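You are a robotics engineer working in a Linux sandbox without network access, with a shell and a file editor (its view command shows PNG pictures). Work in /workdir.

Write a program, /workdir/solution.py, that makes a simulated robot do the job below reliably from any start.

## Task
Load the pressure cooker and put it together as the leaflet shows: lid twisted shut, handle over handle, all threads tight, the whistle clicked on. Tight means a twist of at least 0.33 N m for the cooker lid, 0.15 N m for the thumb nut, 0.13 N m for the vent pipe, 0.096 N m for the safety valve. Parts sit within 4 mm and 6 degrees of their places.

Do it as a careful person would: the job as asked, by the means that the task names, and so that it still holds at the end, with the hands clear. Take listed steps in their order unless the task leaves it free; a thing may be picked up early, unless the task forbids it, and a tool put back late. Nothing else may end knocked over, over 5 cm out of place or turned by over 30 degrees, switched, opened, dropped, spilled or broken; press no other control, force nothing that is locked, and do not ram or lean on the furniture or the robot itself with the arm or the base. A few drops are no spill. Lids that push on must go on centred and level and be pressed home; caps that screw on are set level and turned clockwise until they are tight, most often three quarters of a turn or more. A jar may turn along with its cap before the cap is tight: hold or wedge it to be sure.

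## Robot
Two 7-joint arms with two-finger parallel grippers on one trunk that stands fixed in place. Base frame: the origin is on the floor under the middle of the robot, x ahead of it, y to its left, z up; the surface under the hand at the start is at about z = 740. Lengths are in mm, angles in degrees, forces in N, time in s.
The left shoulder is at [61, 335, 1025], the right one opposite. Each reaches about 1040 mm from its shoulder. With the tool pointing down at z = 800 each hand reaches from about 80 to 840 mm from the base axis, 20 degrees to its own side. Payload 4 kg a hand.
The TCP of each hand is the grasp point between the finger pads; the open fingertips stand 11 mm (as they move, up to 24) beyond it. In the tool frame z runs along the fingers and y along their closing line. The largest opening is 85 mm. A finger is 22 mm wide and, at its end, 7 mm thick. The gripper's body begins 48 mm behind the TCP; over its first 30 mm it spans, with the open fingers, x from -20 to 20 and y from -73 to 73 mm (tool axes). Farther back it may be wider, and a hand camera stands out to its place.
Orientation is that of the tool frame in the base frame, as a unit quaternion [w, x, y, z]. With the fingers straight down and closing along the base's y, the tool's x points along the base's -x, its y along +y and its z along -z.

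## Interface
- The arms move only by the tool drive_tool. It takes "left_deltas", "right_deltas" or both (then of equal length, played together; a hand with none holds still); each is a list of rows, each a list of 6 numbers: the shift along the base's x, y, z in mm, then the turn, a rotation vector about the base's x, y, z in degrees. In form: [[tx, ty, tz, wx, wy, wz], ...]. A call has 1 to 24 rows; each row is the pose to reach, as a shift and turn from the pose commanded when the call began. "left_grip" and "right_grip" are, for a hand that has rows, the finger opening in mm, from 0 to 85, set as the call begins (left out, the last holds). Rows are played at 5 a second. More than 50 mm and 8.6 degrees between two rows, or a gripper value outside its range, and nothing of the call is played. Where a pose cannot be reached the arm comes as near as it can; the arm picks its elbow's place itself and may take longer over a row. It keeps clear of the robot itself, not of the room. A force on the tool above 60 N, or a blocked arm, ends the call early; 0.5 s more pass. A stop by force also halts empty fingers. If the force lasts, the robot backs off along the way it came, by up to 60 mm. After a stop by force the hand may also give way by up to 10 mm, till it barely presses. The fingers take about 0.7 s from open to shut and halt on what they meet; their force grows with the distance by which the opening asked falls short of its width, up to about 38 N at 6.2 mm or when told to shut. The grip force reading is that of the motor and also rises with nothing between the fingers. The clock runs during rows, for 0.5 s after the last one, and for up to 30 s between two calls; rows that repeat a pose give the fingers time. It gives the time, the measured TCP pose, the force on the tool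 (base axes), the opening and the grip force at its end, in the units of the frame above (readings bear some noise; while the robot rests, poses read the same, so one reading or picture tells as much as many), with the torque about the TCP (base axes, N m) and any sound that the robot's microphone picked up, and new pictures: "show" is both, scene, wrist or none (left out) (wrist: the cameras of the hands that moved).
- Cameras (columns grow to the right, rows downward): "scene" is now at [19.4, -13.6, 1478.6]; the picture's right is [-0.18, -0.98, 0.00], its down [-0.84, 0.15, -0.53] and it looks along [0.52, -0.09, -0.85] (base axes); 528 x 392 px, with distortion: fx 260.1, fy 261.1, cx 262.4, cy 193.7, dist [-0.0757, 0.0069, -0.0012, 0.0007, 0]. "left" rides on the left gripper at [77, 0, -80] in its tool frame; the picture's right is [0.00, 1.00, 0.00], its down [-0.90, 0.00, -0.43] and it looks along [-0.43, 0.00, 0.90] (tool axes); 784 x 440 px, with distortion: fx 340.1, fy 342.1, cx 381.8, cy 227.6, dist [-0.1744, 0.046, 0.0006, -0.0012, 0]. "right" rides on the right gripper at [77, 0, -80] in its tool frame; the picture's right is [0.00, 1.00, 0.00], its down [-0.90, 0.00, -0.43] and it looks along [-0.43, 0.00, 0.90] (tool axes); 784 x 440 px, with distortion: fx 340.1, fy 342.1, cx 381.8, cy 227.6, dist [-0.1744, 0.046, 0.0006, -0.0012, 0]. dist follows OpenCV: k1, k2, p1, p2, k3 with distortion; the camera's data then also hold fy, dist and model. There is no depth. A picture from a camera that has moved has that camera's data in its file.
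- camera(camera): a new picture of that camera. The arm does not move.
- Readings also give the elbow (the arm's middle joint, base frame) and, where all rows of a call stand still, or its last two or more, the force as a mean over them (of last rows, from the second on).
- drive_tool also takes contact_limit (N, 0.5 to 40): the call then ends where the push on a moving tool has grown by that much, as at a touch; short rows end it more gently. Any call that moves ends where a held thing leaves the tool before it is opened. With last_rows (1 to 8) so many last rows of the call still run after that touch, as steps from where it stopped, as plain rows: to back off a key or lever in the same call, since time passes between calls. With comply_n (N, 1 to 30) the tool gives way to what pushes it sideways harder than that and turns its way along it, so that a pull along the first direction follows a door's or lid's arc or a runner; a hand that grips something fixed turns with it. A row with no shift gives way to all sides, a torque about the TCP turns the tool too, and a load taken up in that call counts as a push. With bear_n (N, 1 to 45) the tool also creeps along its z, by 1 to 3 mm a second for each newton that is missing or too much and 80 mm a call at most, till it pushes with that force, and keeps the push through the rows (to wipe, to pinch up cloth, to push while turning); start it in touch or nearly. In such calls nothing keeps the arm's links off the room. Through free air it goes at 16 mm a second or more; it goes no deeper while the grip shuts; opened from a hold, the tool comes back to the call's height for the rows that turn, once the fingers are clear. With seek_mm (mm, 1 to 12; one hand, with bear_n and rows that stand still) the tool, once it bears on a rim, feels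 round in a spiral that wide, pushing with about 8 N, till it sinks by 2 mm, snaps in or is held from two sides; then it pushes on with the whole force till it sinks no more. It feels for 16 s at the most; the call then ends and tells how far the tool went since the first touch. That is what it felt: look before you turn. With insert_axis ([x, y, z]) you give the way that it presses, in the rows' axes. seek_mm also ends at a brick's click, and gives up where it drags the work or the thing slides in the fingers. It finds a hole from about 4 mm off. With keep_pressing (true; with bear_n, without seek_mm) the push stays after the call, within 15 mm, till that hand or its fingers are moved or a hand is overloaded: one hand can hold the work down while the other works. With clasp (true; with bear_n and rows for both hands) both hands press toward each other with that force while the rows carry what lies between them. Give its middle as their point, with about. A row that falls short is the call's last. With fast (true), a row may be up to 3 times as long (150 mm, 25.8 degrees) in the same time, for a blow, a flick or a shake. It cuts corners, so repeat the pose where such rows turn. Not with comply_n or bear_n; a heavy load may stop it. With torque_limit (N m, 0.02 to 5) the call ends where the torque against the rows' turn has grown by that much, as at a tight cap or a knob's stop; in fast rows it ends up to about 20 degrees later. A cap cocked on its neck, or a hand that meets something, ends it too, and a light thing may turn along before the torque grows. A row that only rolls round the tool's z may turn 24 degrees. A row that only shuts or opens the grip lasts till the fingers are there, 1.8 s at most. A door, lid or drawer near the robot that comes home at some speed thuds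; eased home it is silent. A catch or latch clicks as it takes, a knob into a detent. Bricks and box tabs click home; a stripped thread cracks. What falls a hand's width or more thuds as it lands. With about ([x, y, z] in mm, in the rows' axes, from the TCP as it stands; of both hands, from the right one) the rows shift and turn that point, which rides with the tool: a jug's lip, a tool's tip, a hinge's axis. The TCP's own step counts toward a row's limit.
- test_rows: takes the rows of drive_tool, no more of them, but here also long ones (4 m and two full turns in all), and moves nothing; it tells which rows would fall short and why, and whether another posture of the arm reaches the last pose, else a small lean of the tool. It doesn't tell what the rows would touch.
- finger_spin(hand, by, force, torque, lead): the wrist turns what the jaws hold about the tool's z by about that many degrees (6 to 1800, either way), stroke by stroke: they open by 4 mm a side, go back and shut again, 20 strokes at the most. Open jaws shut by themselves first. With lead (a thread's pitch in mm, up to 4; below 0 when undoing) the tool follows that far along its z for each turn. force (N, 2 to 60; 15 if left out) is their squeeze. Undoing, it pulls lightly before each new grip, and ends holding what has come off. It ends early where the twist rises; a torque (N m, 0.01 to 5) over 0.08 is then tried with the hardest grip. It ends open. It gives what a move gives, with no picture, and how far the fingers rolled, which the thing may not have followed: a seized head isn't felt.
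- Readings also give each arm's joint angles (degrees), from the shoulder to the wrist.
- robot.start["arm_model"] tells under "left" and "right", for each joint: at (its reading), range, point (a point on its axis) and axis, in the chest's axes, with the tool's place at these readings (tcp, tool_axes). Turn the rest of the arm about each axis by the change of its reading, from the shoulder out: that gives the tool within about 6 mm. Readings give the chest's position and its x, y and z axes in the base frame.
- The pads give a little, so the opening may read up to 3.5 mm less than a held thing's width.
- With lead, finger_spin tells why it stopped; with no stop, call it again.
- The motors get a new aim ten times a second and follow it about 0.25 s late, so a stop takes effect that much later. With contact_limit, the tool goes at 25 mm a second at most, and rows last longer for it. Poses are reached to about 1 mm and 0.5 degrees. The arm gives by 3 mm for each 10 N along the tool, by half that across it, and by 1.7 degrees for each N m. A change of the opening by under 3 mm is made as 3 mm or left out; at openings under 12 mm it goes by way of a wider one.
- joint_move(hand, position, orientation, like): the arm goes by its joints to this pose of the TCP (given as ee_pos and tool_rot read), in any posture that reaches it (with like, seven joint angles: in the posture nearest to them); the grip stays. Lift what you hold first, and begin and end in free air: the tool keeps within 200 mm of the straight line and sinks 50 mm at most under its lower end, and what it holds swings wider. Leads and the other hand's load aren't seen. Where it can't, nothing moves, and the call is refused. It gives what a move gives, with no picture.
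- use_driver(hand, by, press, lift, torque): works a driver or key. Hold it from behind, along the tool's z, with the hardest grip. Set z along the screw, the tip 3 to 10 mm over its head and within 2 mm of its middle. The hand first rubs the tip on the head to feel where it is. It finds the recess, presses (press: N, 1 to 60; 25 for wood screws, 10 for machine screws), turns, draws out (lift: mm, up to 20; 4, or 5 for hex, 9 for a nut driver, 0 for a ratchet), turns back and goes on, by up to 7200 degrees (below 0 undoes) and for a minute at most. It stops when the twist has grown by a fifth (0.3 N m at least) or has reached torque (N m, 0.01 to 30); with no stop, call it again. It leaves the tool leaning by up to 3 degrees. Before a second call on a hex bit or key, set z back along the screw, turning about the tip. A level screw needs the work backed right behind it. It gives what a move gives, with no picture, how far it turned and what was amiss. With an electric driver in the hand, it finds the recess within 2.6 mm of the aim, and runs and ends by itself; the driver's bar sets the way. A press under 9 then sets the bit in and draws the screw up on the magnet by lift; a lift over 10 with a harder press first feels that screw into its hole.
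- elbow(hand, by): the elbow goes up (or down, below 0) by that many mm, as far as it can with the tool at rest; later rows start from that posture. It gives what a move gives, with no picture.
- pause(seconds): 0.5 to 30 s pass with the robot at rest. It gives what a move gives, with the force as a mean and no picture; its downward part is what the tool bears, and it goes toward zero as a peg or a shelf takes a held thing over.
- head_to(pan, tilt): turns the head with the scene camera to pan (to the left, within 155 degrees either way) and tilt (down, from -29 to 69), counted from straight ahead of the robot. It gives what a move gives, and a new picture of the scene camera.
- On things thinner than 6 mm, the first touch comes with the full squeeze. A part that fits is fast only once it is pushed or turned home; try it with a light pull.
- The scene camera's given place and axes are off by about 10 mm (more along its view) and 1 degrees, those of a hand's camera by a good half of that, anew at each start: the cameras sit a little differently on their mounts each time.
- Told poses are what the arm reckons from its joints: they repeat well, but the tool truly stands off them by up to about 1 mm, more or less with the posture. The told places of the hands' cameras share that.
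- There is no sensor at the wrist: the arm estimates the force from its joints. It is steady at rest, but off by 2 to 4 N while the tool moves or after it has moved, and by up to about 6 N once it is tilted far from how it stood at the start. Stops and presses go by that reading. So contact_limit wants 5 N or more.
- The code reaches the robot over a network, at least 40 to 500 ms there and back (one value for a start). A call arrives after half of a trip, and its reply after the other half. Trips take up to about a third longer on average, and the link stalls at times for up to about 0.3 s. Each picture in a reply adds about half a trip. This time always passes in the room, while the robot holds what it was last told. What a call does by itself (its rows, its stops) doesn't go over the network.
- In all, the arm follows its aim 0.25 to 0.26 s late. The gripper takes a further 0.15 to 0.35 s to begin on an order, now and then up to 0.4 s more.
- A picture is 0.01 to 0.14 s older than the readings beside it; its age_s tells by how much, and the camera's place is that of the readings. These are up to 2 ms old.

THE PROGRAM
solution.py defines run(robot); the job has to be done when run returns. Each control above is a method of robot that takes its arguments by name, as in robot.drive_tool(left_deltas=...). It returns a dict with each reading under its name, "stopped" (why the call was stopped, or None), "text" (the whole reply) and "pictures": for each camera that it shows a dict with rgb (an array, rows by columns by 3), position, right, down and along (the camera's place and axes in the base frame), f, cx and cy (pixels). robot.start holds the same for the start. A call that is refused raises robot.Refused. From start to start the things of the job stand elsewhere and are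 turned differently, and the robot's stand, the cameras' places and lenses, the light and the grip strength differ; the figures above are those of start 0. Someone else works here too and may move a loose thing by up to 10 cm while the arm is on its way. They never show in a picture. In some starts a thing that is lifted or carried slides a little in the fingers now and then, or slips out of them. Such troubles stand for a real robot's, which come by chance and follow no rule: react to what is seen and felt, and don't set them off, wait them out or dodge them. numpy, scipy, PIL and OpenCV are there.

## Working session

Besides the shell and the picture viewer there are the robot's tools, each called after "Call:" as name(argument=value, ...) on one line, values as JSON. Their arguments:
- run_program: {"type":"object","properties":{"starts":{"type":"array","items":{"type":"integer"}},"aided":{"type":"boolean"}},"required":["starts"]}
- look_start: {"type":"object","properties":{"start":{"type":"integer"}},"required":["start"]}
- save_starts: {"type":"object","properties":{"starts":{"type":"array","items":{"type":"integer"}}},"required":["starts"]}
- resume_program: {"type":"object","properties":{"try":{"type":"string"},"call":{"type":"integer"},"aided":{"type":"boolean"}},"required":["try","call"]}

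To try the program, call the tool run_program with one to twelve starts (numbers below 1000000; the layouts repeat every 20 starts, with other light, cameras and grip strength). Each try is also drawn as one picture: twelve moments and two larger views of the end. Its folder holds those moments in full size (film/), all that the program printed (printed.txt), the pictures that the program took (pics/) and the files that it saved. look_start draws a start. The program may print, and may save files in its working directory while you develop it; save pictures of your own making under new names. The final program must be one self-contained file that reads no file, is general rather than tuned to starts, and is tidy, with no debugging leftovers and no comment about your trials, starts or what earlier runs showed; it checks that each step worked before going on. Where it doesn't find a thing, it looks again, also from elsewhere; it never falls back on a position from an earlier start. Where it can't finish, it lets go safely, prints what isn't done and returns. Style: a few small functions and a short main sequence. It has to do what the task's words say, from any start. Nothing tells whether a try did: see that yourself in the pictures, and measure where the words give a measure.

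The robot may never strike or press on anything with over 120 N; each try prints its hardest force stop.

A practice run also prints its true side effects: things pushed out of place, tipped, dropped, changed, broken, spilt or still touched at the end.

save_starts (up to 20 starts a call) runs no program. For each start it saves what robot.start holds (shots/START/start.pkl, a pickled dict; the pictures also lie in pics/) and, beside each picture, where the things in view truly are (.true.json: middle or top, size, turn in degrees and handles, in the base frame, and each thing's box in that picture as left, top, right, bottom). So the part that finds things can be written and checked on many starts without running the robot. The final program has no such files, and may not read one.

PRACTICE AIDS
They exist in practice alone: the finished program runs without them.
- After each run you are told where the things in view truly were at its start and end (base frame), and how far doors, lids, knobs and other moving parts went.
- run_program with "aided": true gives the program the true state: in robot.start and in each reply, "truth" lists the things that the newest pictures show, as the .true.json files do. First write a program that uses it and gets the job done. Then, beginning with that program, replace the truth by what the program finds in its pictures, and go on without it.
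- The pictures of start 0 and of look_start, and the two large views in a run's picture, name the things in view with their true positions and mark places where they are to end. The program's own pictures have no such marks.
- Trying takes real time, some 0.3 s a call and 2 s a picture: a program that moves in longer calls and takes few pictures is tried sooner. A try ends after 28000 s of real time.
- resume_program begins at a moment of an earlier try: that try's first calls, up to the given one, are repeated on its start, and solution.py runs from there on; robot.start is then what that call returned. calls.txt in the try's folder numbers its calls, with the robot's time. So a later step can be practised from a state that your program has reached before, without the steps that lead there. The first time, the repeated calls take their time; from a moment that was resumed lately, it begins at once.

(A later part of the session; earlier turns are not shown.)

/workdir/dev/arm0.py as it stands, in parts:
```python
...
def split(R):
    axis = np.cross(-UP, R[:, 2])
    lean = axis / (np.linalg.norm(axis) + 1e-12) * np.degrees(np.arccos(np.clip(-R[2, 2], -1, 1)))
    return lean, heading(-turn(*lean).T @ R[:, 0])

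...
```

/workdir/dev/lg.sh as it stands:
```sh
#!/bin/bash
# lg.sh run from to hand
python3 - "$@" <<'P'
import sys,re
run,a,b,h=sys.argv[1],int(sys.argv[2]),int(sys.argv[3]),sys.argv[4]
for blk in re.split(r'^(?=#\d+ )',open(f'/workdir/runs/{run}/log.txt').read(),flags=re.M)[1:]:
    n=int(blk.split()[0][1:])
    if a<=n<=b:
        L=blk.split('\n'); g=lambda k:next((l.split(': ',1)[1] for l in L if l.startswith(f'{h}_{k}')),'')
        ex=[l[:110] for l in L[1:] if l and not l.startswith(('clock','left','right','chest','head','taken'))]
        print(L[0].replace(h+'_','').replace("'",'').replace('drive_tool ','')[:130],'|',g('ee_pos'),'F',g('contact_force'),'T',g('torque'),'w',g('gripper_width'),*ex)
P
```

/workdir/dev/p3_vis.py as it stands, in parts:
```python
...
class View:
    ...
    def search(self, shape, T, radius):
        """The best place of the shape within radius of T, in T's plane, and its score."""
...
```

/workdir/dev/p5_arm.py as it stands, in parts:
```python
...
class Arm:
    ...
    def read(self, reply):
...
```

View /workdir/pics/a.png

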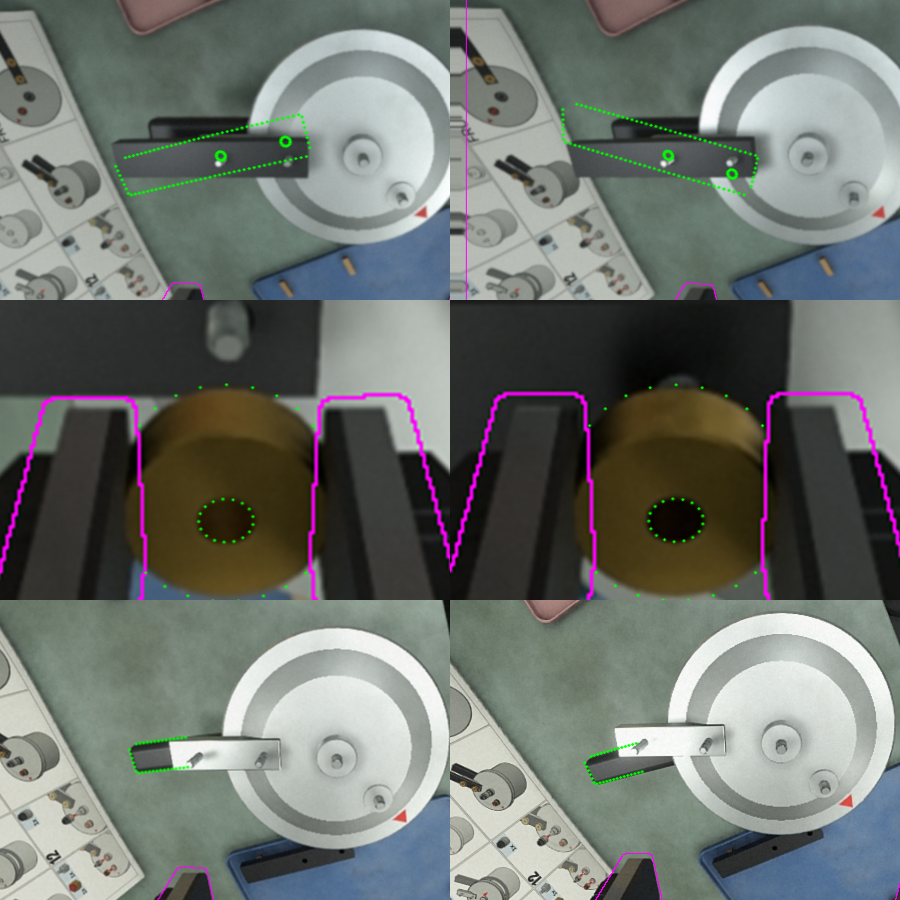

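```bash
cd /workdir/runs; python3 - <<'E'
import glob,re
for d in sorted(glob.glob('02[5-8]_start*')+glob.glob('034_start*')):
    t=open(d+'/dev.txt').read()
    m=re.search(r'== lid.*?(?=\n== handle|\Z)',t,re.S)
    if not m or 'shut' not in m.group(0): continue
    s=m.group(0); held=re.findall(r'held \[(.*?)\] y.*? t(\S+) \|.*err \[(.*?)\]',s)[-1]
    low=re.findall(r'lower #\d+ (\w+) \[\S+ \S+ (\S+)\]',s)[-1]
    loc=re.findall(r'locate \d+ \[\S+ \S+ (85\S+)\] y(\S+) t\S+ err \[(.*?)\]',s)
    sh=[(float(a),int(float(b)),int(float(c))) for a,b,c in re.findall(r"shut (\S+) .*?cooker', (\S+)\), \('cooker lid', (\S+)\)",s)]
    print(d[:3],d[9:],'heldz',held[0].split()[2],'t',held[1],'ez',held[2].split()[2],'low',low[1],'set %.1f'%(float(loc[0][1])-sh[0][0]),'err',loc[0][2].split(),'T',[round(float(x),2) for x in re.findall(r'torque (\S+)',s)],'pot turn',[round(b+90-sh[0][0]) for a,b,c in sh],'rel',[c-b for a,b,c in sh])
print()
for d in sorted(glob.glob('02[5-8]_start*')+glob.glob('034_start*')):
    for blk in open(d+'/dev.txt').read().split('\n== ')[1:]:
        g=re.findall(r'gap (\S+) \[',blk)
        if len(g)>1 and not blk.startswith('handle'): print(d[:3],d[9:],blk[:7],' '.join(g[:16]),'ez',[x.split()[2] for x in re.findall(r'held .*err \[(.*?)\]',blk)][:2])
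E
cd ../dev; grep -n 'thumb' -A12 ../runs/028_start66/dev.txt | grep 'slip\|held\|spin' | head -6 | cut -c1-150
```

```text
025 45 heldz -51.1 t 0.2 ez 1.4 low 858.8 set 44.6 err ['0.2', '0.3', '-1.2'] T [] pot turn [-4] rel [1]
025 47 heldz -51.8 t 0.3 ez 0.1 low 858.3 set 39.8 err ['0.', '-0.2', '-1.2'] T [] pot turn [-8] rel [1]
025 51 heldz -50.8 t 0.5 ez 1.1 low 858.1 set 44.5 err ['-0.8', '-0.4', '-1.3'] T [] pot turn [-1] rel [-2]
025 54 heldz -52.3 t 0.6 ez 1. low 858.1 set 34.0 err ['-0.1', '0.5', '-1.3'] T [] pot turn [-14] rel [1]
026 38 heldz -50.8 t 0.3 ez 2.8 low 859.0 set 46.1 err ['1.7', '-0.5', '-1.2'] T [0.62] pot turn [-6] rel [1]
026 40 heldz -51.4 t 0.7 ez 1.6 low 858.9 set 46.5 err ['-0.', '-1.', '-1.2'] T [0.95] pot turn [-7] rel [2]
026 47 heldz -52.3 t 0.6 ez 0.1 low 857.6 set 46.0 err ['0.6', '-0.7', '-1.3'] T [0.72] pot turn [-6] rel [2]
026 51 heldz -51.6 t 0.5 ez 1.1 low 858.4 set 45.5 err ['-0.5', '0.3', '-1.3'] T [0.99] pot turn [-5] rel [0]
027 58 heldz -52.4 t 0.3 ez 0.8 low 857.6 set 45.4 err ['0.3', '-0.2', '-1.3'] T [0.73] pot turn [-6] rel [0]
027 62 heldz -52.2 t 0.2 ez -0. low 857.6 set 45.2 err ['-0.6', '0.4', '-1.2'] T [1.07] pot turn [-4] rel [0]
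027 67 heldz -52.3 t 0.5 ez -0.2 low 857.5 set 45.2 err ['-0.5', '-0.2', '-1.3'] T [1.07] pot turn [-5] rel [0]
028 61 heldz -52.4 t 0.6 ez 0.9 low 858.0 set 45.7 err ['0.8', '0.7', '-1.3'] T [1.06] pot turn [-5] rel [1]
028 64 heldz -52.5 t 0.2 ez 0.6 low 857.8 set 45.6 err ['-0.1', '-0.4', '-1.3'] T [0.41] pot turn [-6] rel [0]
028 66 heldz -51.8 t 0.4 ez 1.3 low 857.9 set 45.8 err ['0.1', '-0.4', '-1.3'] T [0.97] pot turn [-6] rel [1]
028 68 heldz -52.4 t 0.5 ez 0.7 low 858.2 set 46.1 err ['0.5', '-0.5', '-1.2'] T [1.03] pot turn [-6] rel [1]
028 69 heldz -52.6 t 0.2 ez 0.4 low 857.4 set 45.1 err ['0.1', '0.8', '-1.3'] T [1.0] pot turn [-5] rel [1]
028 70 heldz -52.8 t 0.1 ez 0.5 low 857.3 set 45.5 err ['0.4', '-0.7', '-1.3'] T [0.6] pot turn [-7] rel [1]
028 78 heldz -52.8 t 0.1 ez -0.3 low 857.2 set 45.2 err ['-0.8', '-0.4', '-1.3'] T [1.02] pot turn [-5] rel [0]
028 83 heldz -52.0 t 0.1 ez -0.2 low 857.2 set 45.5 err ['-0.5', '0.4', '-1.2'] T [0.93] pot turn [-5] rel [0]
034 65 heldz -52.1 t 0.0 ez -0.1 low 857.7 set 45.2 err ['-0.4', '-0.8', '-1.3'] T [0.74] pot turn [-5] rel [1]
034 71 heldz -56.4 t 3.4 ez 9.3 low 857.1 set 46.0 err ['-0.6', '-0.8', '-1.3'] T [0.44] pot turn [-6] rel [1]
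034 72 heldz -52.5 t 0.1 ez -0.2 low 857.5 set 45.3 err ['-0.', '-0.4', '-1.3'] T [1.12] pot turn [-5] rel [0]
034 73 heldz -52.6 t 0.6 ez -0.2 low 857.2 set 45.6 err ['-0.1', '-0.3', '-1.3'] T [0.79] pot turn [-6] rel [1]
034 74 heldz -52.5 t 0.4 ez 0. low 857.4 set 45.1 err ['-0.1', '-0.9', '-1.3'] T [0.94] pot turn [-6] rel [0]
034 75 heldz -52.5 t 0.2 ez -0.3 low 857.6 set 45.5 err ['1.', '-0.1', '-1.3'] T [1.05] pot turn [-6] rel [1]
034 76 heldz -51.6 t 0.4 ez -0.1 low 857.6 set 46.0 err ['0.1', '0.8', '-1.2'] T [0.76] pot turn [-6] rel [1]
034 77 heldz -52.8 t 0.3 ez -0.8 low 857.0 set 45.5 err ['-1.2', '-0.', '-1.3'] T [0.75] pot turn [-6] rel [0]
034 79 heldz -51.9 t 0.1 ez -0. low 857.2 set 45.6 err ['-0.3', '-0.3', '-1.3'] T [1.04] pot turn [-6] rel [1]
034 82 heldz -51.7 t 0.1 ez 0.6 low 858.0 set 45.8 err ['0.5', '0.3', '-1.3'] T [1.07] pot turn [-6] rel [1]
034 84 heldz -54.4 t 1.5 ez 5.4 low 860.4 set 45.5 err ['0.5', '0.2', '-1.2'] T [0.38, 0.54, 0.71, 0.97] pot turn [0, 0, -1, -5] rel [-6, -10, -14, -14]
034 86 heldz -52.3 t 0.2 ez 0.2 low 857.9 set 46.0 err ['0.6', '0.1', '-1.2'] T [0.73] pot turn [-7] rel [2]

026 40 thumb n 9.4 7.0 ez ['-0.5', '-1.1']
026 40 washer  13.3 0.7 ez ['-0.3', '0.1']
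026 40 safety  10.7 4.8 ez ['0.6', '-0.1']
026 51 washer  12.0 1.9 ez ['-0.4', '0.1']
026 51 washer  13.8 13.8 13.5 13.8 13.6 0.9 ez ['-0.4', '-0.5']
026 51 safety  10.3 10.5 10.3 10.4 4.2 ez ['0.3', '-0.7']
028 61 vent pi 9.1 4.0 ez ['0.4', '0.']
028 69 washer  12.6 1.8 ez ['-0.4', '-0.1']
028 69 washer  12.1 0.5 ez ['-0.4', '0.2']
034 65 whistle 15.5 16.4 2.0 ez ['-0.7', '0.5']
034 74 thumb n 9.0 9.2 12.2 9.1 9.2 9.4 9.2 9.3 12.1 9.0 12.0 11.4 9.1 12.2 7.1 ez ['2.4', '1.3']
034 82 washer  12.5 2.7 ez ['0.6', '-0.2']
84-  picked #257 w 24.4 held [-0.0 0.0 -26.6] y150.0 t0.0 yaw -150 j7 -9
85-  #261 held [0.6 0.1 -26.6] y150.0 t0.0 | [509.6 70.5 939.9] y-132.5 t0.5 err [-0.4 -0.5 -0.1] tt1
87-  #263 held [0.7 0.3 -26.6] y150.2 t0.0 | [509.7 70.7 913.8] y-132.3 t0.5 err [-0.3 -0.3 -1.2] tt1
90-  slip (0, 0) gap 8.4 [ 0.9 -0.3  0.8] [-0.5 -0.1  8.4]
91-  spin 1800 10 0.06 130.0 the grip shut on nothing [511.0 67.9 934.8] y127.6 t0.3 [-20.6  12.4]
92-  spin 1800 10 0.06 0.0 aws are shut, and hold nothing [511.0 67.9 934.8] y127.6 t0.3 [-20.7  12.4]
```

```bash
cd /workdir/dev; echo 84; ./lg.sh 034_start84 185 214 left | grep -v camera | cut -c1-200 | sed -n '1,5p;10,11p;17,18p;24,25p'; for r in 028_start64 034_start71 034_start73 034_start72; do echo $r; n=$(grep -n 'bear_n.: 22' ../runs/$r/log.txt | head -1 | sed 's/.*#\([0-9]*\) .*/\1/'); ./lg.sh $r $((n-2)) $((n+1)) left | cut -c1-200; done; ls ../runs/034_start84; grep -il 'lid' ../runs/034_start84/*.txt ../runs/034_start84/*.json 2>/dev/null
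```

```text
84
#185 {deltas: ([66.5, 41.4, -112.0, 0.0, 0.0, 89.8], 15), grip: 42.0} | [513.2, 137.3, 939.8] F [0.3, 2.4, -0.5] T [-0.36, 0.15, 0.13] w 42.5
#186 {contact_limit: 8, deltas: ([0.0, 0.0, -40.0, -0.0, -0.0, 0.0], 8)} | [512.7, 137.0, 899.3] F [0.0, 0.3, 0.2] T [0.02, 0.08, 0.1] w 42.5
#187 {deltas: ([0.0, 0.0, 0.0, -0.0, -0.0, -0.0], 1), grip: 0.0} | [513.7, 137.3, 901.4] F [0.0, 1.3, 2.4] T [0.03, -0.12, -0.07] w 24.1
#188 {bear_n: 22, deltas: ([9.3, -68.0, -0.0, -0.0, 0.0, -51.5], 18)} | [523.6, 68.0, 900.5] F [-1.7, 3.1, 22.1] T [0.19, 0.42, 0.19] w 24.1
#189 {deltas: ([0.0, 0.0, 0.0, -0.0, -0.0, -0.0], 1), grip: 42.0} | [523.4, 68.0, 900.5] F [0.7, 1.8, -0.2] T [-0.12, 0.28, 0.05] w 42.5
#195 {deltas: ([0.0, 0.0, 0.0, -0.0, 0.0, -0.0], 1), grip: 0.0} | [521.8, 68.9, 901.8] F [1.2, 0.5, 0.9] T [-0.2, 0.09, 0.14] w 24.1
#196 {bear_n: 22, deltas: ([-2.9, -7.7, -0.0, 0.0, 0.0, -6.0], 18)} | [519.5, 62.3, 901.5] F [-3.5, 4.0, 21.7] T [-0.1, 0.48, 0.35] w 24.1
#203 {deltas: ([0.0, 0.0, 0.0, -0.0, 0.0, 0.0], 1), grip: 0.0} | [520.0, 62.4, 901.7] F [0.1, -1.7, 1.4] T [-0.11, 0.07, 0.07] w 24.1
#204 {bear_n: 22, deltas: ([-3.5, -7.5, -0.0, 0.0, 0.0, -6.0], 18)} | [518.2, 57.4, 901.2] F [-3.2, 3.3, 21.9] T [0.02, 0.4, 0.59] w 24.1
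#211 {deltas: ([0.0, 0.0, 0.0, -0.0, 0.0, 0.0], 1), grip: 0.0} | [518.4, 57.5, 901.5] F [1.0, -1.2, 4.1] T [-0.01, 0.2, 0.06] w 24.1
#212 {bear_n: 22, deltas: ([-4.1, -7.2, -0.0, 0.0, 0.0, -6.0], 18)} | [518.9, 54.4, 901.3] F [1.9, 5.7, 20.9] T [-0.09, 0.1, 0.51] w 24.1
028_start64
#189 {contact_limit: 8, deltas: ([0.0, 0.0, -40.0, -0.0, -0.0, -0.0], 8)} | [511.9, 134.2, 901.0] F [0.1, -0.6, 0.0] T [0.05, 0.06, 0.0] w 42.4
#190 {deltas: ([0.0, 0.0, 0.0, -0.0, -0.0, -0.0], 1), grip: 0.0} | [511.9, 135.3, 902.4] F [-0.5, 1.7, 1.6] T [0.31, 0.04, -0.35] w 24.0
#191 {bear_n: 22, deltas: ([9.4, -68.2, -0.0, -0.0, 0.0, -51.6], 18)} | [527.3, 71.1, 901.2] F [2.1, 7.3, 21.1] T [0.31, 0.38, -0.18] w 24.0
#192 {deltas: ([0.0, 0.0, 0.0, -0.0, 0.0, 0.0], 1), grip: 42.0} | [527.2, 71.3, 901.3] F [0.0, -1.5, -0.6] T [0.25, 0.2, -0.03] w 42.4
034_start71
#203 {contact_limit: 8, deltas: ([0.0, 0.0, -40.0, -0.0, -0.0, 0.0], 8)} | [531.1, 9.2, 900.6] F [-2.8, 0.4, -0.4] T [-0.17, -0.55, 0.2] w 42.3
#204 {deltas: ([0.0, 0.0, 0.0, 0.0, -0.0, -0.0], 1), grip: 0.0} | [531.3, 10.2, 901.7] F [0.0, -1.0, -0.5] T [0.27, -0.07, 0.18] w 23.9
#205 {bear_n: 22, deltas: ([24.1, -64.9, -0.0, -0.0, 0.0, -52.0], 18)} | [559.9, -51.3, 901.0] F [0.8, 7.2, 21.1] T [0.14, 0.23, -0.13] w 23.9
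#206 {deltas: ([0.0, 0.0, 0.0, 0.0, 0.0, -0.0], 1), grip: 42.0} | [559.7, -51.2, 900.8] F [-2.4, 0.2, -1.6] T [-0.03, -0.19, -0.21] w 42.3
034_start73
#186 {contact_limit: 8, deltas: ([0.0, 0.0, -40.0, -0.0, -0.0, -0.0], 8)} | [533.2, 65.9, 900.2] F [0.2, -1.7, 3.2] T [0.22, 0.03, -0.09] w 42.4
#187 {deltas: ([0.0, 0.0, 0.0, -0.0, -0.0, 0.0], 1), grip: 0.0} | [534.0, 66.5, 901.8] F [1.0, -1.1, 6.9] T [0.11, 0.03, -0.23] w 23.9
#188 {bear_n: 22, deltas: ([11.8, -67.8, -0.0, -0.0, 0.0, -51.6], 18)} | [550.0, 1.1, 901.0] F [5.4, 5.3, 18.6] T [0.08, 0.46, 0.28] w 23.9
#189 {deltas: ([0.0, 0.0, 0.0, 0.0, 0.0, -0.0], 1), grip: 42.0} | [550.0, 1.2, 900.9] F [1.3, -0.3, 0.5] T [-0.04, 0.22, 0.0] w 42.4
034_start72
#211 {contact_limit: 8, deltas: ([0.0, 0.0, -40.0, -0.0, -0.0, -0.0], 8)} | [596.7, 99.2, 900.2] F [0.2, 0.3, 1.0] T [0.28, 0.06, 0.42] w 42.5
#212 {deltas: ([0.0, 0.0, 0.0, -0.0, -0.0, -0.0], 1), grip: 0.0} | [597.9, 99.6, 902.3] F [1.4, 3.0, 4.7] T [0.04, 0.39, 0.2] w 24.0
#213 {bear_n: 22, deltas: ([41.7, -54.3, -0.0, -0.0, 0.0, -51.3], 18)} | [642.1, 49.9, 901.6] F [-1.3, 9.1, 21.8] T [0.28, 0.58, 0.41] w 24.0
#214 {deltas: ([0.0, 0.0, 0.0, 0.0, 0.0, 0.0], 1), grip: 42.0} | [642.1, 49.9, 901.5] F [0.9, 1.2, 0.2] T [0.1, 0.21, 0.13] w 42.5
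calls.txt
dev.txt
film
film.png
log.txt
pics
printed.txt
solution.py
v0005.pkl
v0007.pkl
v0009.pkl
v0011.pkl
v0013.pkl
v0015.pkl
v0017.pkl
v0019.pkl
v0023.pkl
v0025.pkl
v0027.pkl
v0029.pkl
v0031.pkl
v0033.pkl
v0035.pkl
v0037.pkl
v0039.pkl
v0041.pkl
v0049.pkl
v0051.pkl
v0062.pkl
v0064.pkl
v0066.pkl
v0074.pkl
v0076.pkl
v0090.pkl
v0092.pkl
v0094.pkl
v0102.pkl
v0104.pkl
v0115.pkl
v0118.pkl
v0120.pkl
v0128.pkl
v0130.pkl
v0138.pkl
v0141.pkl
v0143.pkl
v0151.pkl
v0153.pkl
v0161.pkl
v0164.pkl
v0166.pkl
v0168.pkl
v0176.pkl
v0184.pkl
v0192.pkl
v0200.pkl
v0208.pkl
v0216.pkl
../runs/034_start84/dev.txt
../runs/034_start84/printed.txt
```

```bash
cd /workdir/dev; wc -l p*.py d0.py d2.py; cat p7_job.py
```

```text
   74 p1_geo.py
   76 p2_old.py
  126 p2_shapes.py
  163 p3_old.py
  196 p3_vis.py
   27 p4_cal.py
  153 p5_arm.py
  209 p6_find.py
  352 p7_job.py
   38 prac.py
   46 d0.py
   46 d2.py
 1506 total


# ---------------------------------------------------------------- the steps

def track(views, pot):
    T, met = refine(views, pot.shape, pot.pose, (5, 5, .02, .02, .02, 1), reaches=(10, 5, 3, 2))
    if met < .4:
        raise Trouble('the pot is not where it was')
    pot.pose = T


def carry(arm, seat, facing=None):
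    """The hand's pose that has the held part at seat; a round part is turned so that the hand has this yaw."""
    return (seat if facing is None else level(seat, facing=facing + yaw(arm.held))) @ inv(arm.held)


def align(arm, place, *shifts):
    """Looks at the pot from each shift of the hand's pose place(), fixing both it and the held part."""
    views = []
    for shift in shifts:
        goal = place()
        views.append(arm.look(arm.within_reach(pose(*level(goal)[:3, :3] @ shift) @ goal)))
        track(views, arm.pot)


def inspect(arm, part, seat):
    """Checks that the part sits at seat on the pot, and gives where it does."""
    pot, spread = arm.pot, (5, 5, 5, *part.shape.sway, 5) if 20 < part.shape.size < 88 else FLAT
    for aside in (0, -.6, .6):
        view = close_look(arm, pot, aside)
        track([view], pot)
        T, score = view.search(part.shape, pot.pose @ seat, 6)
        T, met = refine([view], part.shape, T, spread)
        found, seen = inv(pot.pose) @ T, met > .4 and (score > .45 or part.shape.size > 20)
        if seen and apart(found, seat) < 4 and abs((found - seat)[2, 3]) < 5 and norm(lean(found)) < 6:
            return found
    part.pose = T if seen else None
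    raise Trouble(f'the {part.name} does not sit right')


def load(arm, pan, height, tilt, creep):
    """Lowers a pan into the pot, leaning the hand so that its body clears the wall; let go, the pan creeps a little."""
    def seat():
        return level(pot.pose @ pot.stack, TABLE + height, facing) @ pose(y=-creep)

    def leaning(angle):
        return seat() @ pose(0, 51) @ pose(rx=-angle) @ pose(0, -51)

    pot, facing = arm.pot, arm.easy_yaw(arm.pot.pose)
    align(arm, lambda: carry(arm, level(seat(), 880), facing), (40, 30, 30), (0, 0, 0))
    hand = inv(arm.held @ pose(rz=-yaw(arm.held)))
    arm.go(level(seat(), 900 - hand[2, 3]) @ hand, step=20, contact_limit=8)
    arm.go(pose(z=8) @ leaning(tilt) @ hand, step=10, swing=3, contact_limit=8)
    arm.settle(pose(z=8) @ leaning(tilt) @ hand)
    arm.lower(11, force=5)
    arm.part = None
    arm.move(pose(*3 * (tilt > 5) * seat()[:3, 1]) @ arm.aim, rest=2, grip=13)
    if pan.shape is DAL:
        for k in (.33, .67, 1):
            rim = apply(leaning(tilt * (1 - k)), [0, -55.5, 42])
            arm.move(pose(*rim, rz=facing) @ pose(rx=-tilt - k * 12) @ pose(0, 6, 16), step=4, swing=2, contact_limit=8)
    arm.move(arm.aim @ pose(z=30), step=15)
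    arm.move(level(seat(), 960), step=30)
    pot.stack = pose(*.7 * inspect(arm, pan, pose(z=height))[:2, 3])


def lay(arm, part, height):
    """Lays the cover or the gasket down level."""
    def place(z=880):
        return carry(arm, level(pot.pose @ offset, z), facing)

    pot, facing = arm.pot, arm.easy_yaw(arm.pot.pose)
    offset = pot.stack if part.shape is COVER else np.eye(4)
    align(arm, place, (35, 30 + arm.held[1, 3] / 2, 35))
    arm.look(place())
    arm.settle(place(TABLE + height + 10))
    arm.lower(14, force=5)
    arm.grip(part.width + 10)
    arm.rise(80)
    if part.shape is GASKET:
        pot.shape = SEALED_POT
    inspect(arm, part, pose(z=height))


def set_lid(arm, lid):
    """Sets the lid on, turned back from the pot's handle so that its lugs pass the flange."""
    pot, seat = arm.pot, pose(z=.8, rz=46) @ LID_SEAT
    view = arm.look(pose(z=25) @ carry(arm, pot.pose @ seat))
    T, met = refine([view], HANDLE_END, pot.pose, (5, 5, .02, .02, .02, .02))
    log('  handle check', (T - pot.pose)[:3, 3], met)
    if met < .4 or apart(T, pot.pose) > 4:
        raise Trouble('the pot is not where it was')
    arm.settle(pose(z=17) @ carry(arm, pot.pose @ seat))
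    arm.lower(22, step=2.5)
    if (arm.pose @ arm.held - pot.pose @ seat)[2, 3] > 3:
        raise Trouble('the lid does not go down')
    arm.grip(lid.opening)
    arm.rise(50)
    pot.pose, pot.shape = pot.pose @ pose(rz=46), SHUT_POT


def pot_heading(arm):
    """Finds the lid, and gives the heading of the pot's own handle under it."""
    view = locate(arm, arm.pot)
    T = arm.pot.pose @ pose(rz=best_turn([view], HANDLE_END, arm.pot.pose, range(-55, 11)))
    return yaw(refine([view], HANDLE_END, T, (.02, .02, .02, .02, .02, 3))[0])


def turn_lid(arm, angle):
    """Turns the lid clockwise by its bracket, bearing down on it."""
    pot = arm.pot
    grip = LID_SEAT @ pose(79, 0, 44 if pot.shape is SHUT_POT else 56, rz=180)
    arm.travel(pose(z=40) @ pot.pose @ grip, grip=42)
    arm.go(pot.pose @ grip, step=5, contact_limit=8)
    arm.grip(0)
    arm.drive([pot.pose @ pose(rz=-a) @ grip for a in np.r_[0, 0, np.linspace(0, angle, 16)]], bear_n=22)
    pot.pose = level(arm.pose @ inv(grip), TABLE)
    log('  torque', arm.torque[2] + np.cross((arm.pose - pot.pose)[:3, 3], arm.force)[2] / 1000)
    arm.grip(42)
    arm.rise(60)


def shut_lid(arm):
    """Twists until the pot turns along; pressed onto the table, it takes well over the lid's tight twist to do so."""
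    after = pot_heading(arm)
    for _ in range(4):
        before = after
        turn_lid(arm, max(0, wrap(yaw(arm.pot.pose) - before)) + 6)
        after = pot_heading(arm)
        log('shut', before, after, yaw(arm.pot.pose), [(t['name'], t['yaw']) for t in arm.robot.truth if 'cooker' in t['name']])
        if wrap(before - after) > 2.5 and abs(wrap(yaw(arm.pot.pose) - after)) < 6:
            return
    raise Trouble('the lid is not shut tight')


MISSES = [pose(rz=a + turn)[:2, 0] * r * (a >= 0) for r, turn in ((.9, 0), (1.7, 30)) for a in (-1, 0, 180, 60, 240, 120, 300)]


def slip_on(arm, seat, stud, depth):
    """Lowers the held part onto a stud of this height, feeling round until it sinks below its top by depth."""
    def place():
        return carry(arm, pot.pose @ seat, None if arm.part.shape is HANDLE else yaw(pot.pose) + side_on(arm, pot.pose))

    pot = arm.pot
    if arm.part.shape is HANDLE:
        align(arm, place, (apply(inv(place()) @ pot.pose, [70, 0, 0])[0] + 35, 55, 70))
        arm.look(pose(z=stud + 6) @ place())
    else:
        align(arm, place, (0, 0, stud + 30), (0, 0, stud + 4))
    tops = [stud, stud]
    for miss in MISSES:
        arm.settle(pose(z=stud + 3) @ place() @ pose(*miss))
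        arm.lower(stud + 6, step=1.5)
        gap = (arm.pose - place())[2, 3]
        log('  slip', miss, 'gap %.1f' % gap, arm.force, (inv(place()) @ arm.pose)[:3, 3])
        if gap < np.median(tops) - depth:
            return
        tops.append(gap)
        arm.rise(3)
    raise Trouble(f'the {arm.part.name} does not go onto its stud')


def mount_handle(arm, handle):
    """Sets the handle on its studs; if it lies too aslant in the hand for that, it is first laid flat at the free place."""
    def strain(place):
        hand = place @ inv(arm.held)
        return abs(wrap(yaw(hand) - arm.easy_yaw(hand))) + 20 * max(0, arm.overreach(hand) + 5)

    if norm(lean(arm.held)) > 2.5 and arm.overreach(pose(z=28) @ carry(arm, arm.pot.pose @ HANDLE_SEAT)) > -3:
        put_down(arm, min((level(arm.free, TRAY, a) @ pose(-12) for a in range(0, 360, 20)), key=strain))
        fetch(arm, handle)
    slip_on(arm, HANDLE_SEAT, 23, 18)
    arm.grip(42)
    arm.rise(50)
    arm.pot.shape = HANDLED_POT
    inspect(arm, handle, HANDLE_SEAT)


def drop_washer(arm, washer, seat):
    slip_on(arm, seat, 12.5, 8.5)
    arm.grip(33)
    arm.rise(40)
    inspect(arm, washer, seat)


def screw(arm, part, seat, torque):
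    """Runs the part down its thread with a light grip, then tightens it with a hard one."""
    def spin(by, force, torque):
        reply = arm.read(arm.robot.finger_spin(hand=arm.name, by=by, force=force, torque=torque, lead=float(1.25 * np.sign(by))))
        log('  spin', by, force, torque, reply['fingers rolled'], (reply['stopped'] or '')[-30:], fmt(arm.pose), arm.joints[[2, 6]])
        if 'nothing' in (reply['stopped'] or ''):
            raise Trouble(f'the {part.name} has come off')
        return 'torque' in (reply['stopped'] or '')

    slip_on(arm, seat, *((9.1, 1.2) if part.shape is NUT else (9.7, 3)))
    arm.part = None
    tight = any(spin(1800, 10, .06) and any(spin(12, 60, torque) for _ in range(3)) for _ in range(8))
    log('  screwed', tight, 'gap %.1f' % (arm.pose @ arm.held - arm.pot.pose @ seat)[2, 3])
    if not tight or (arm.pose @ arm.held - arm.pot.pose @ seat)[2, 3] > 3:
        for _ in range(2):
            spin(-1800, 30, 1)
            if arm.width < part.width + 3:
                arm.part = part
                raise Trouble(f'the {part.name} did not run down its thread')
        raise Failure(f'the {part.name} is stuck on its thread')
    arm.grip(38)
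    arm.park()


def click_on(arm, whistle):
    seat = LID_SEAT @ pose(z=57.3)
    arm.heard = ''
    slip_on(arm, seat, 18, 7)
    for _ in range(8):
        if 'snap' not in arm.heard and arm.force[2] < 17:
            arm.move(pose(z=-2) @ arm.aim)
            log('  push', fmt(arm.pose), arm.force)
    arm.grip(38)
    arm.rise(40)
    if 'snap' not in arm.heard:
        arm.grip(0)
        arm.lower(40)
        for _ in range(10):
            if 'snap' not in arm.heard and arm.force[2] < 48:
                arm.move(pose(z=-2) @ arm.aim)
                log('  press', fmt(arm.pose), arm.force)
        arm.rise(40)
    inspect(arm, whistle, seat)
    if 'snap' not in arm.heard:
        raise Failure('the whistle has not clicked')


def withdraw(arm):
    """Backs off, and puts back what the hand still holds."""
    arm.rise(40)
    if arm.part:
        put_down(arm, arm.part.pose)


def fit(arm, part, step, *details):
    """Picks the part and does its step. After trouble it tries anew, if need be with the other arm."""
    for attempt in range(8):
        try:
            arm.other.park()
            if attempt:
                withdraw(arm)
                arm.park()
            if attempt or step is set_lid:
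                locate(arm, arm.pot)
            fetch(arm, part)
            step(arm, part, *details)
            arm.things.remove(part)
            return
        except Trouble as trouble:
            print(trouble)
            part.looks = [part.upright, *FALLEN[part.upright]] if part.upright in FALLEN else []
            arm = arm.other if isinstance(trouble, Elsewhere) else arm
    raise Failure(f'the {part.name} could not be put in place')


CALIBRATION = (-100, 320, 0, 0), (-90, 210, .35, -15), (-30, 200, -.3, 10), (30, 300, 0, -20), (90, 210, .3, 0), (100, 320, -.4, 10)


def get_bearings(arm):
    """Finds the pot with the head's camera and calibrates the hand's camera on it."""
    for tilt in (55, 48, 62):
        view = View(arm.robot.head_to(pan=0, tilt=tilt)['pictures']['scene'], np.eye(4))
        T = view.search(POT, pose(500, 0, TABLE), 300)[0]
        top = T @ pose(z=125)
        views = [arm.look(arm.vantage(top, distance, arm.easy_yaw(top) + arm.side * turn, aside, pitch), grip=85)
                 for turn, distance, aside, pitch in CALIBRATION]
        mount, T, met = calibrate(views, T)
        if met > .65:
            arm.mount, arm.pot.pose = mount, level(T, TABLE)
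            return
        arm.park()
    raise Trouble('the pot is not to be seen')


def bring_near(left, right):
    """Drags the empty pot by its rim until each hand can reach its places over the lid."""
    pot = left.pot
    for _ in range(4):
        goal = pot.pose
        for arm, place in 2 * ((left, pose(116, -12, 225)), (right, pose(z=255))):
            goal = arm.within_reach(goal @ place) @ inv(place)
        if apart(goal, pot.pose) < 8:
            return
        way = heading((inv(pot.pose) @ goal)[:3, 3])
        pot.grips = [pose(rz=way) @ pose(81, 0, 141.5, rz=a) for a in (-90, 90)]
        try:
            pick(left, pot)
            left.move(pose(*(goal - pot.pose)[:2, 3]) @ left.aim, step=6)
            pot.pose = level(left.pose @ left.held, TABLE)
        except Trouble as trouble:
            print(trouble)
        left.grip(pot.opening)
        left.rise(50)
        locate(left, pot)
    raise Trouble('the pot is out of reach')


def run(robot):
    pot = Part('pot', POT, 30, 12, [], TABLE)
    pot.stack = np.eye(4)
    trivet = Part('trivet', TRIVET, 20, 3.6, around(90, -53.5, 30, 45))
    dal = Part('dal pan', DAL, 20, 4.3, around(15, -53.5, 54))
    rice = Part('rice pan', RICE, 20, 4.3, around(15, -53.5, 54))
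    cover = Part('cover', COVER, 40, 21.6, around(15, 0, 36))
    gasket = Part('gasket', GASKET, 24, 8.8, around(90, -82.6, 24, 45), 752)
    lid = Part('lid', LID, 44, 29, [pose(z=52, rz=225)])
    handle = Part('handle', HANDLE, 45, 28.1, [pose(12, 0, 25.5, rz=a) for a in (0, 180)], 752)
    nuts = [Part('thumb nut', NUT, 38, 24, around(15, 0, 26.3)) for _ in range(2)]
    washers = [Part('washer', WASHER, 38, 24.8, around(180, 0, 22, 90), 752) for _ in range(2)]
    valve = Part('safety valve', VALVE, 36, 21, around(60, 0, 26.3))
    vent = Part('vent pipe', VENT, 36, 21, around(60, 0, 26.3))
    whistle = Part('whistle', WHISTLE, 38, 26, around(15, 0, 31))
    lefts, rights = [cover, lid, *washers, *nuts, valve, handle], [dal, gasket, rice, trivet, whistle, vent]
    things = lefts + rights
    left, right = Arm(robot, 'left', pot, things), Arm(robot, 'right', pot, things)
    left.other, right.other = right, left
    try:
        left.park()
        right.park()
        get_bearings(left)
        find_tray(left, lefts)
        bring_near(left, right)
        left.park()
        get_bearings(right)
        find_tray(right, rights)
        fit(right, trivet, load, 4, 21, 2.2)
        fit(right, dal, load, 16, 13, 1.2)
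        fit(right, rice, load, 54, 2, 0)
        fit(left, cover, lay, 92)
        fit(right, gasket, lay, 125)
        fit(left, lid, set_lid)
        shut_lid(left)
        left.free, right.free = level(lid.pose, TRAY, 110), level(trivet.pose, TRAY, -110)
        fit(left, handle, mount_handle)
        fit(left, nuts[0], screw, LID_SEAT @ pose(54, 0, 43), .22)
        fit(left, nuts[1], screw, LID_SEAT @ pose(104, 0, 43), .22)
        fit(left, washers[0], drop_washer, LID_SEAT @ pose(0, 0, 39))
        fit(left, washers[1], drop_washer, LID_SEAT @ pose(*BOSS, 28.5))
        fit(left, valve, screw, LID_SEAT @ pose(*BOSS, 31.5), .14)
        fit(right, vent, screw, LID_SEAT @ pose(0, 0, 42), .19)
        fit(right, whistle, click_on)
    except (Failure, robot.Refused) as failure:
        print(f'Stopped, as {failure}. Not done:', ', '.join(thing.name for thing in things))
    for arm in left, right:
        with suppress(Failure, robot.Refused):
            withdraw(arm)
        arm.park()
```

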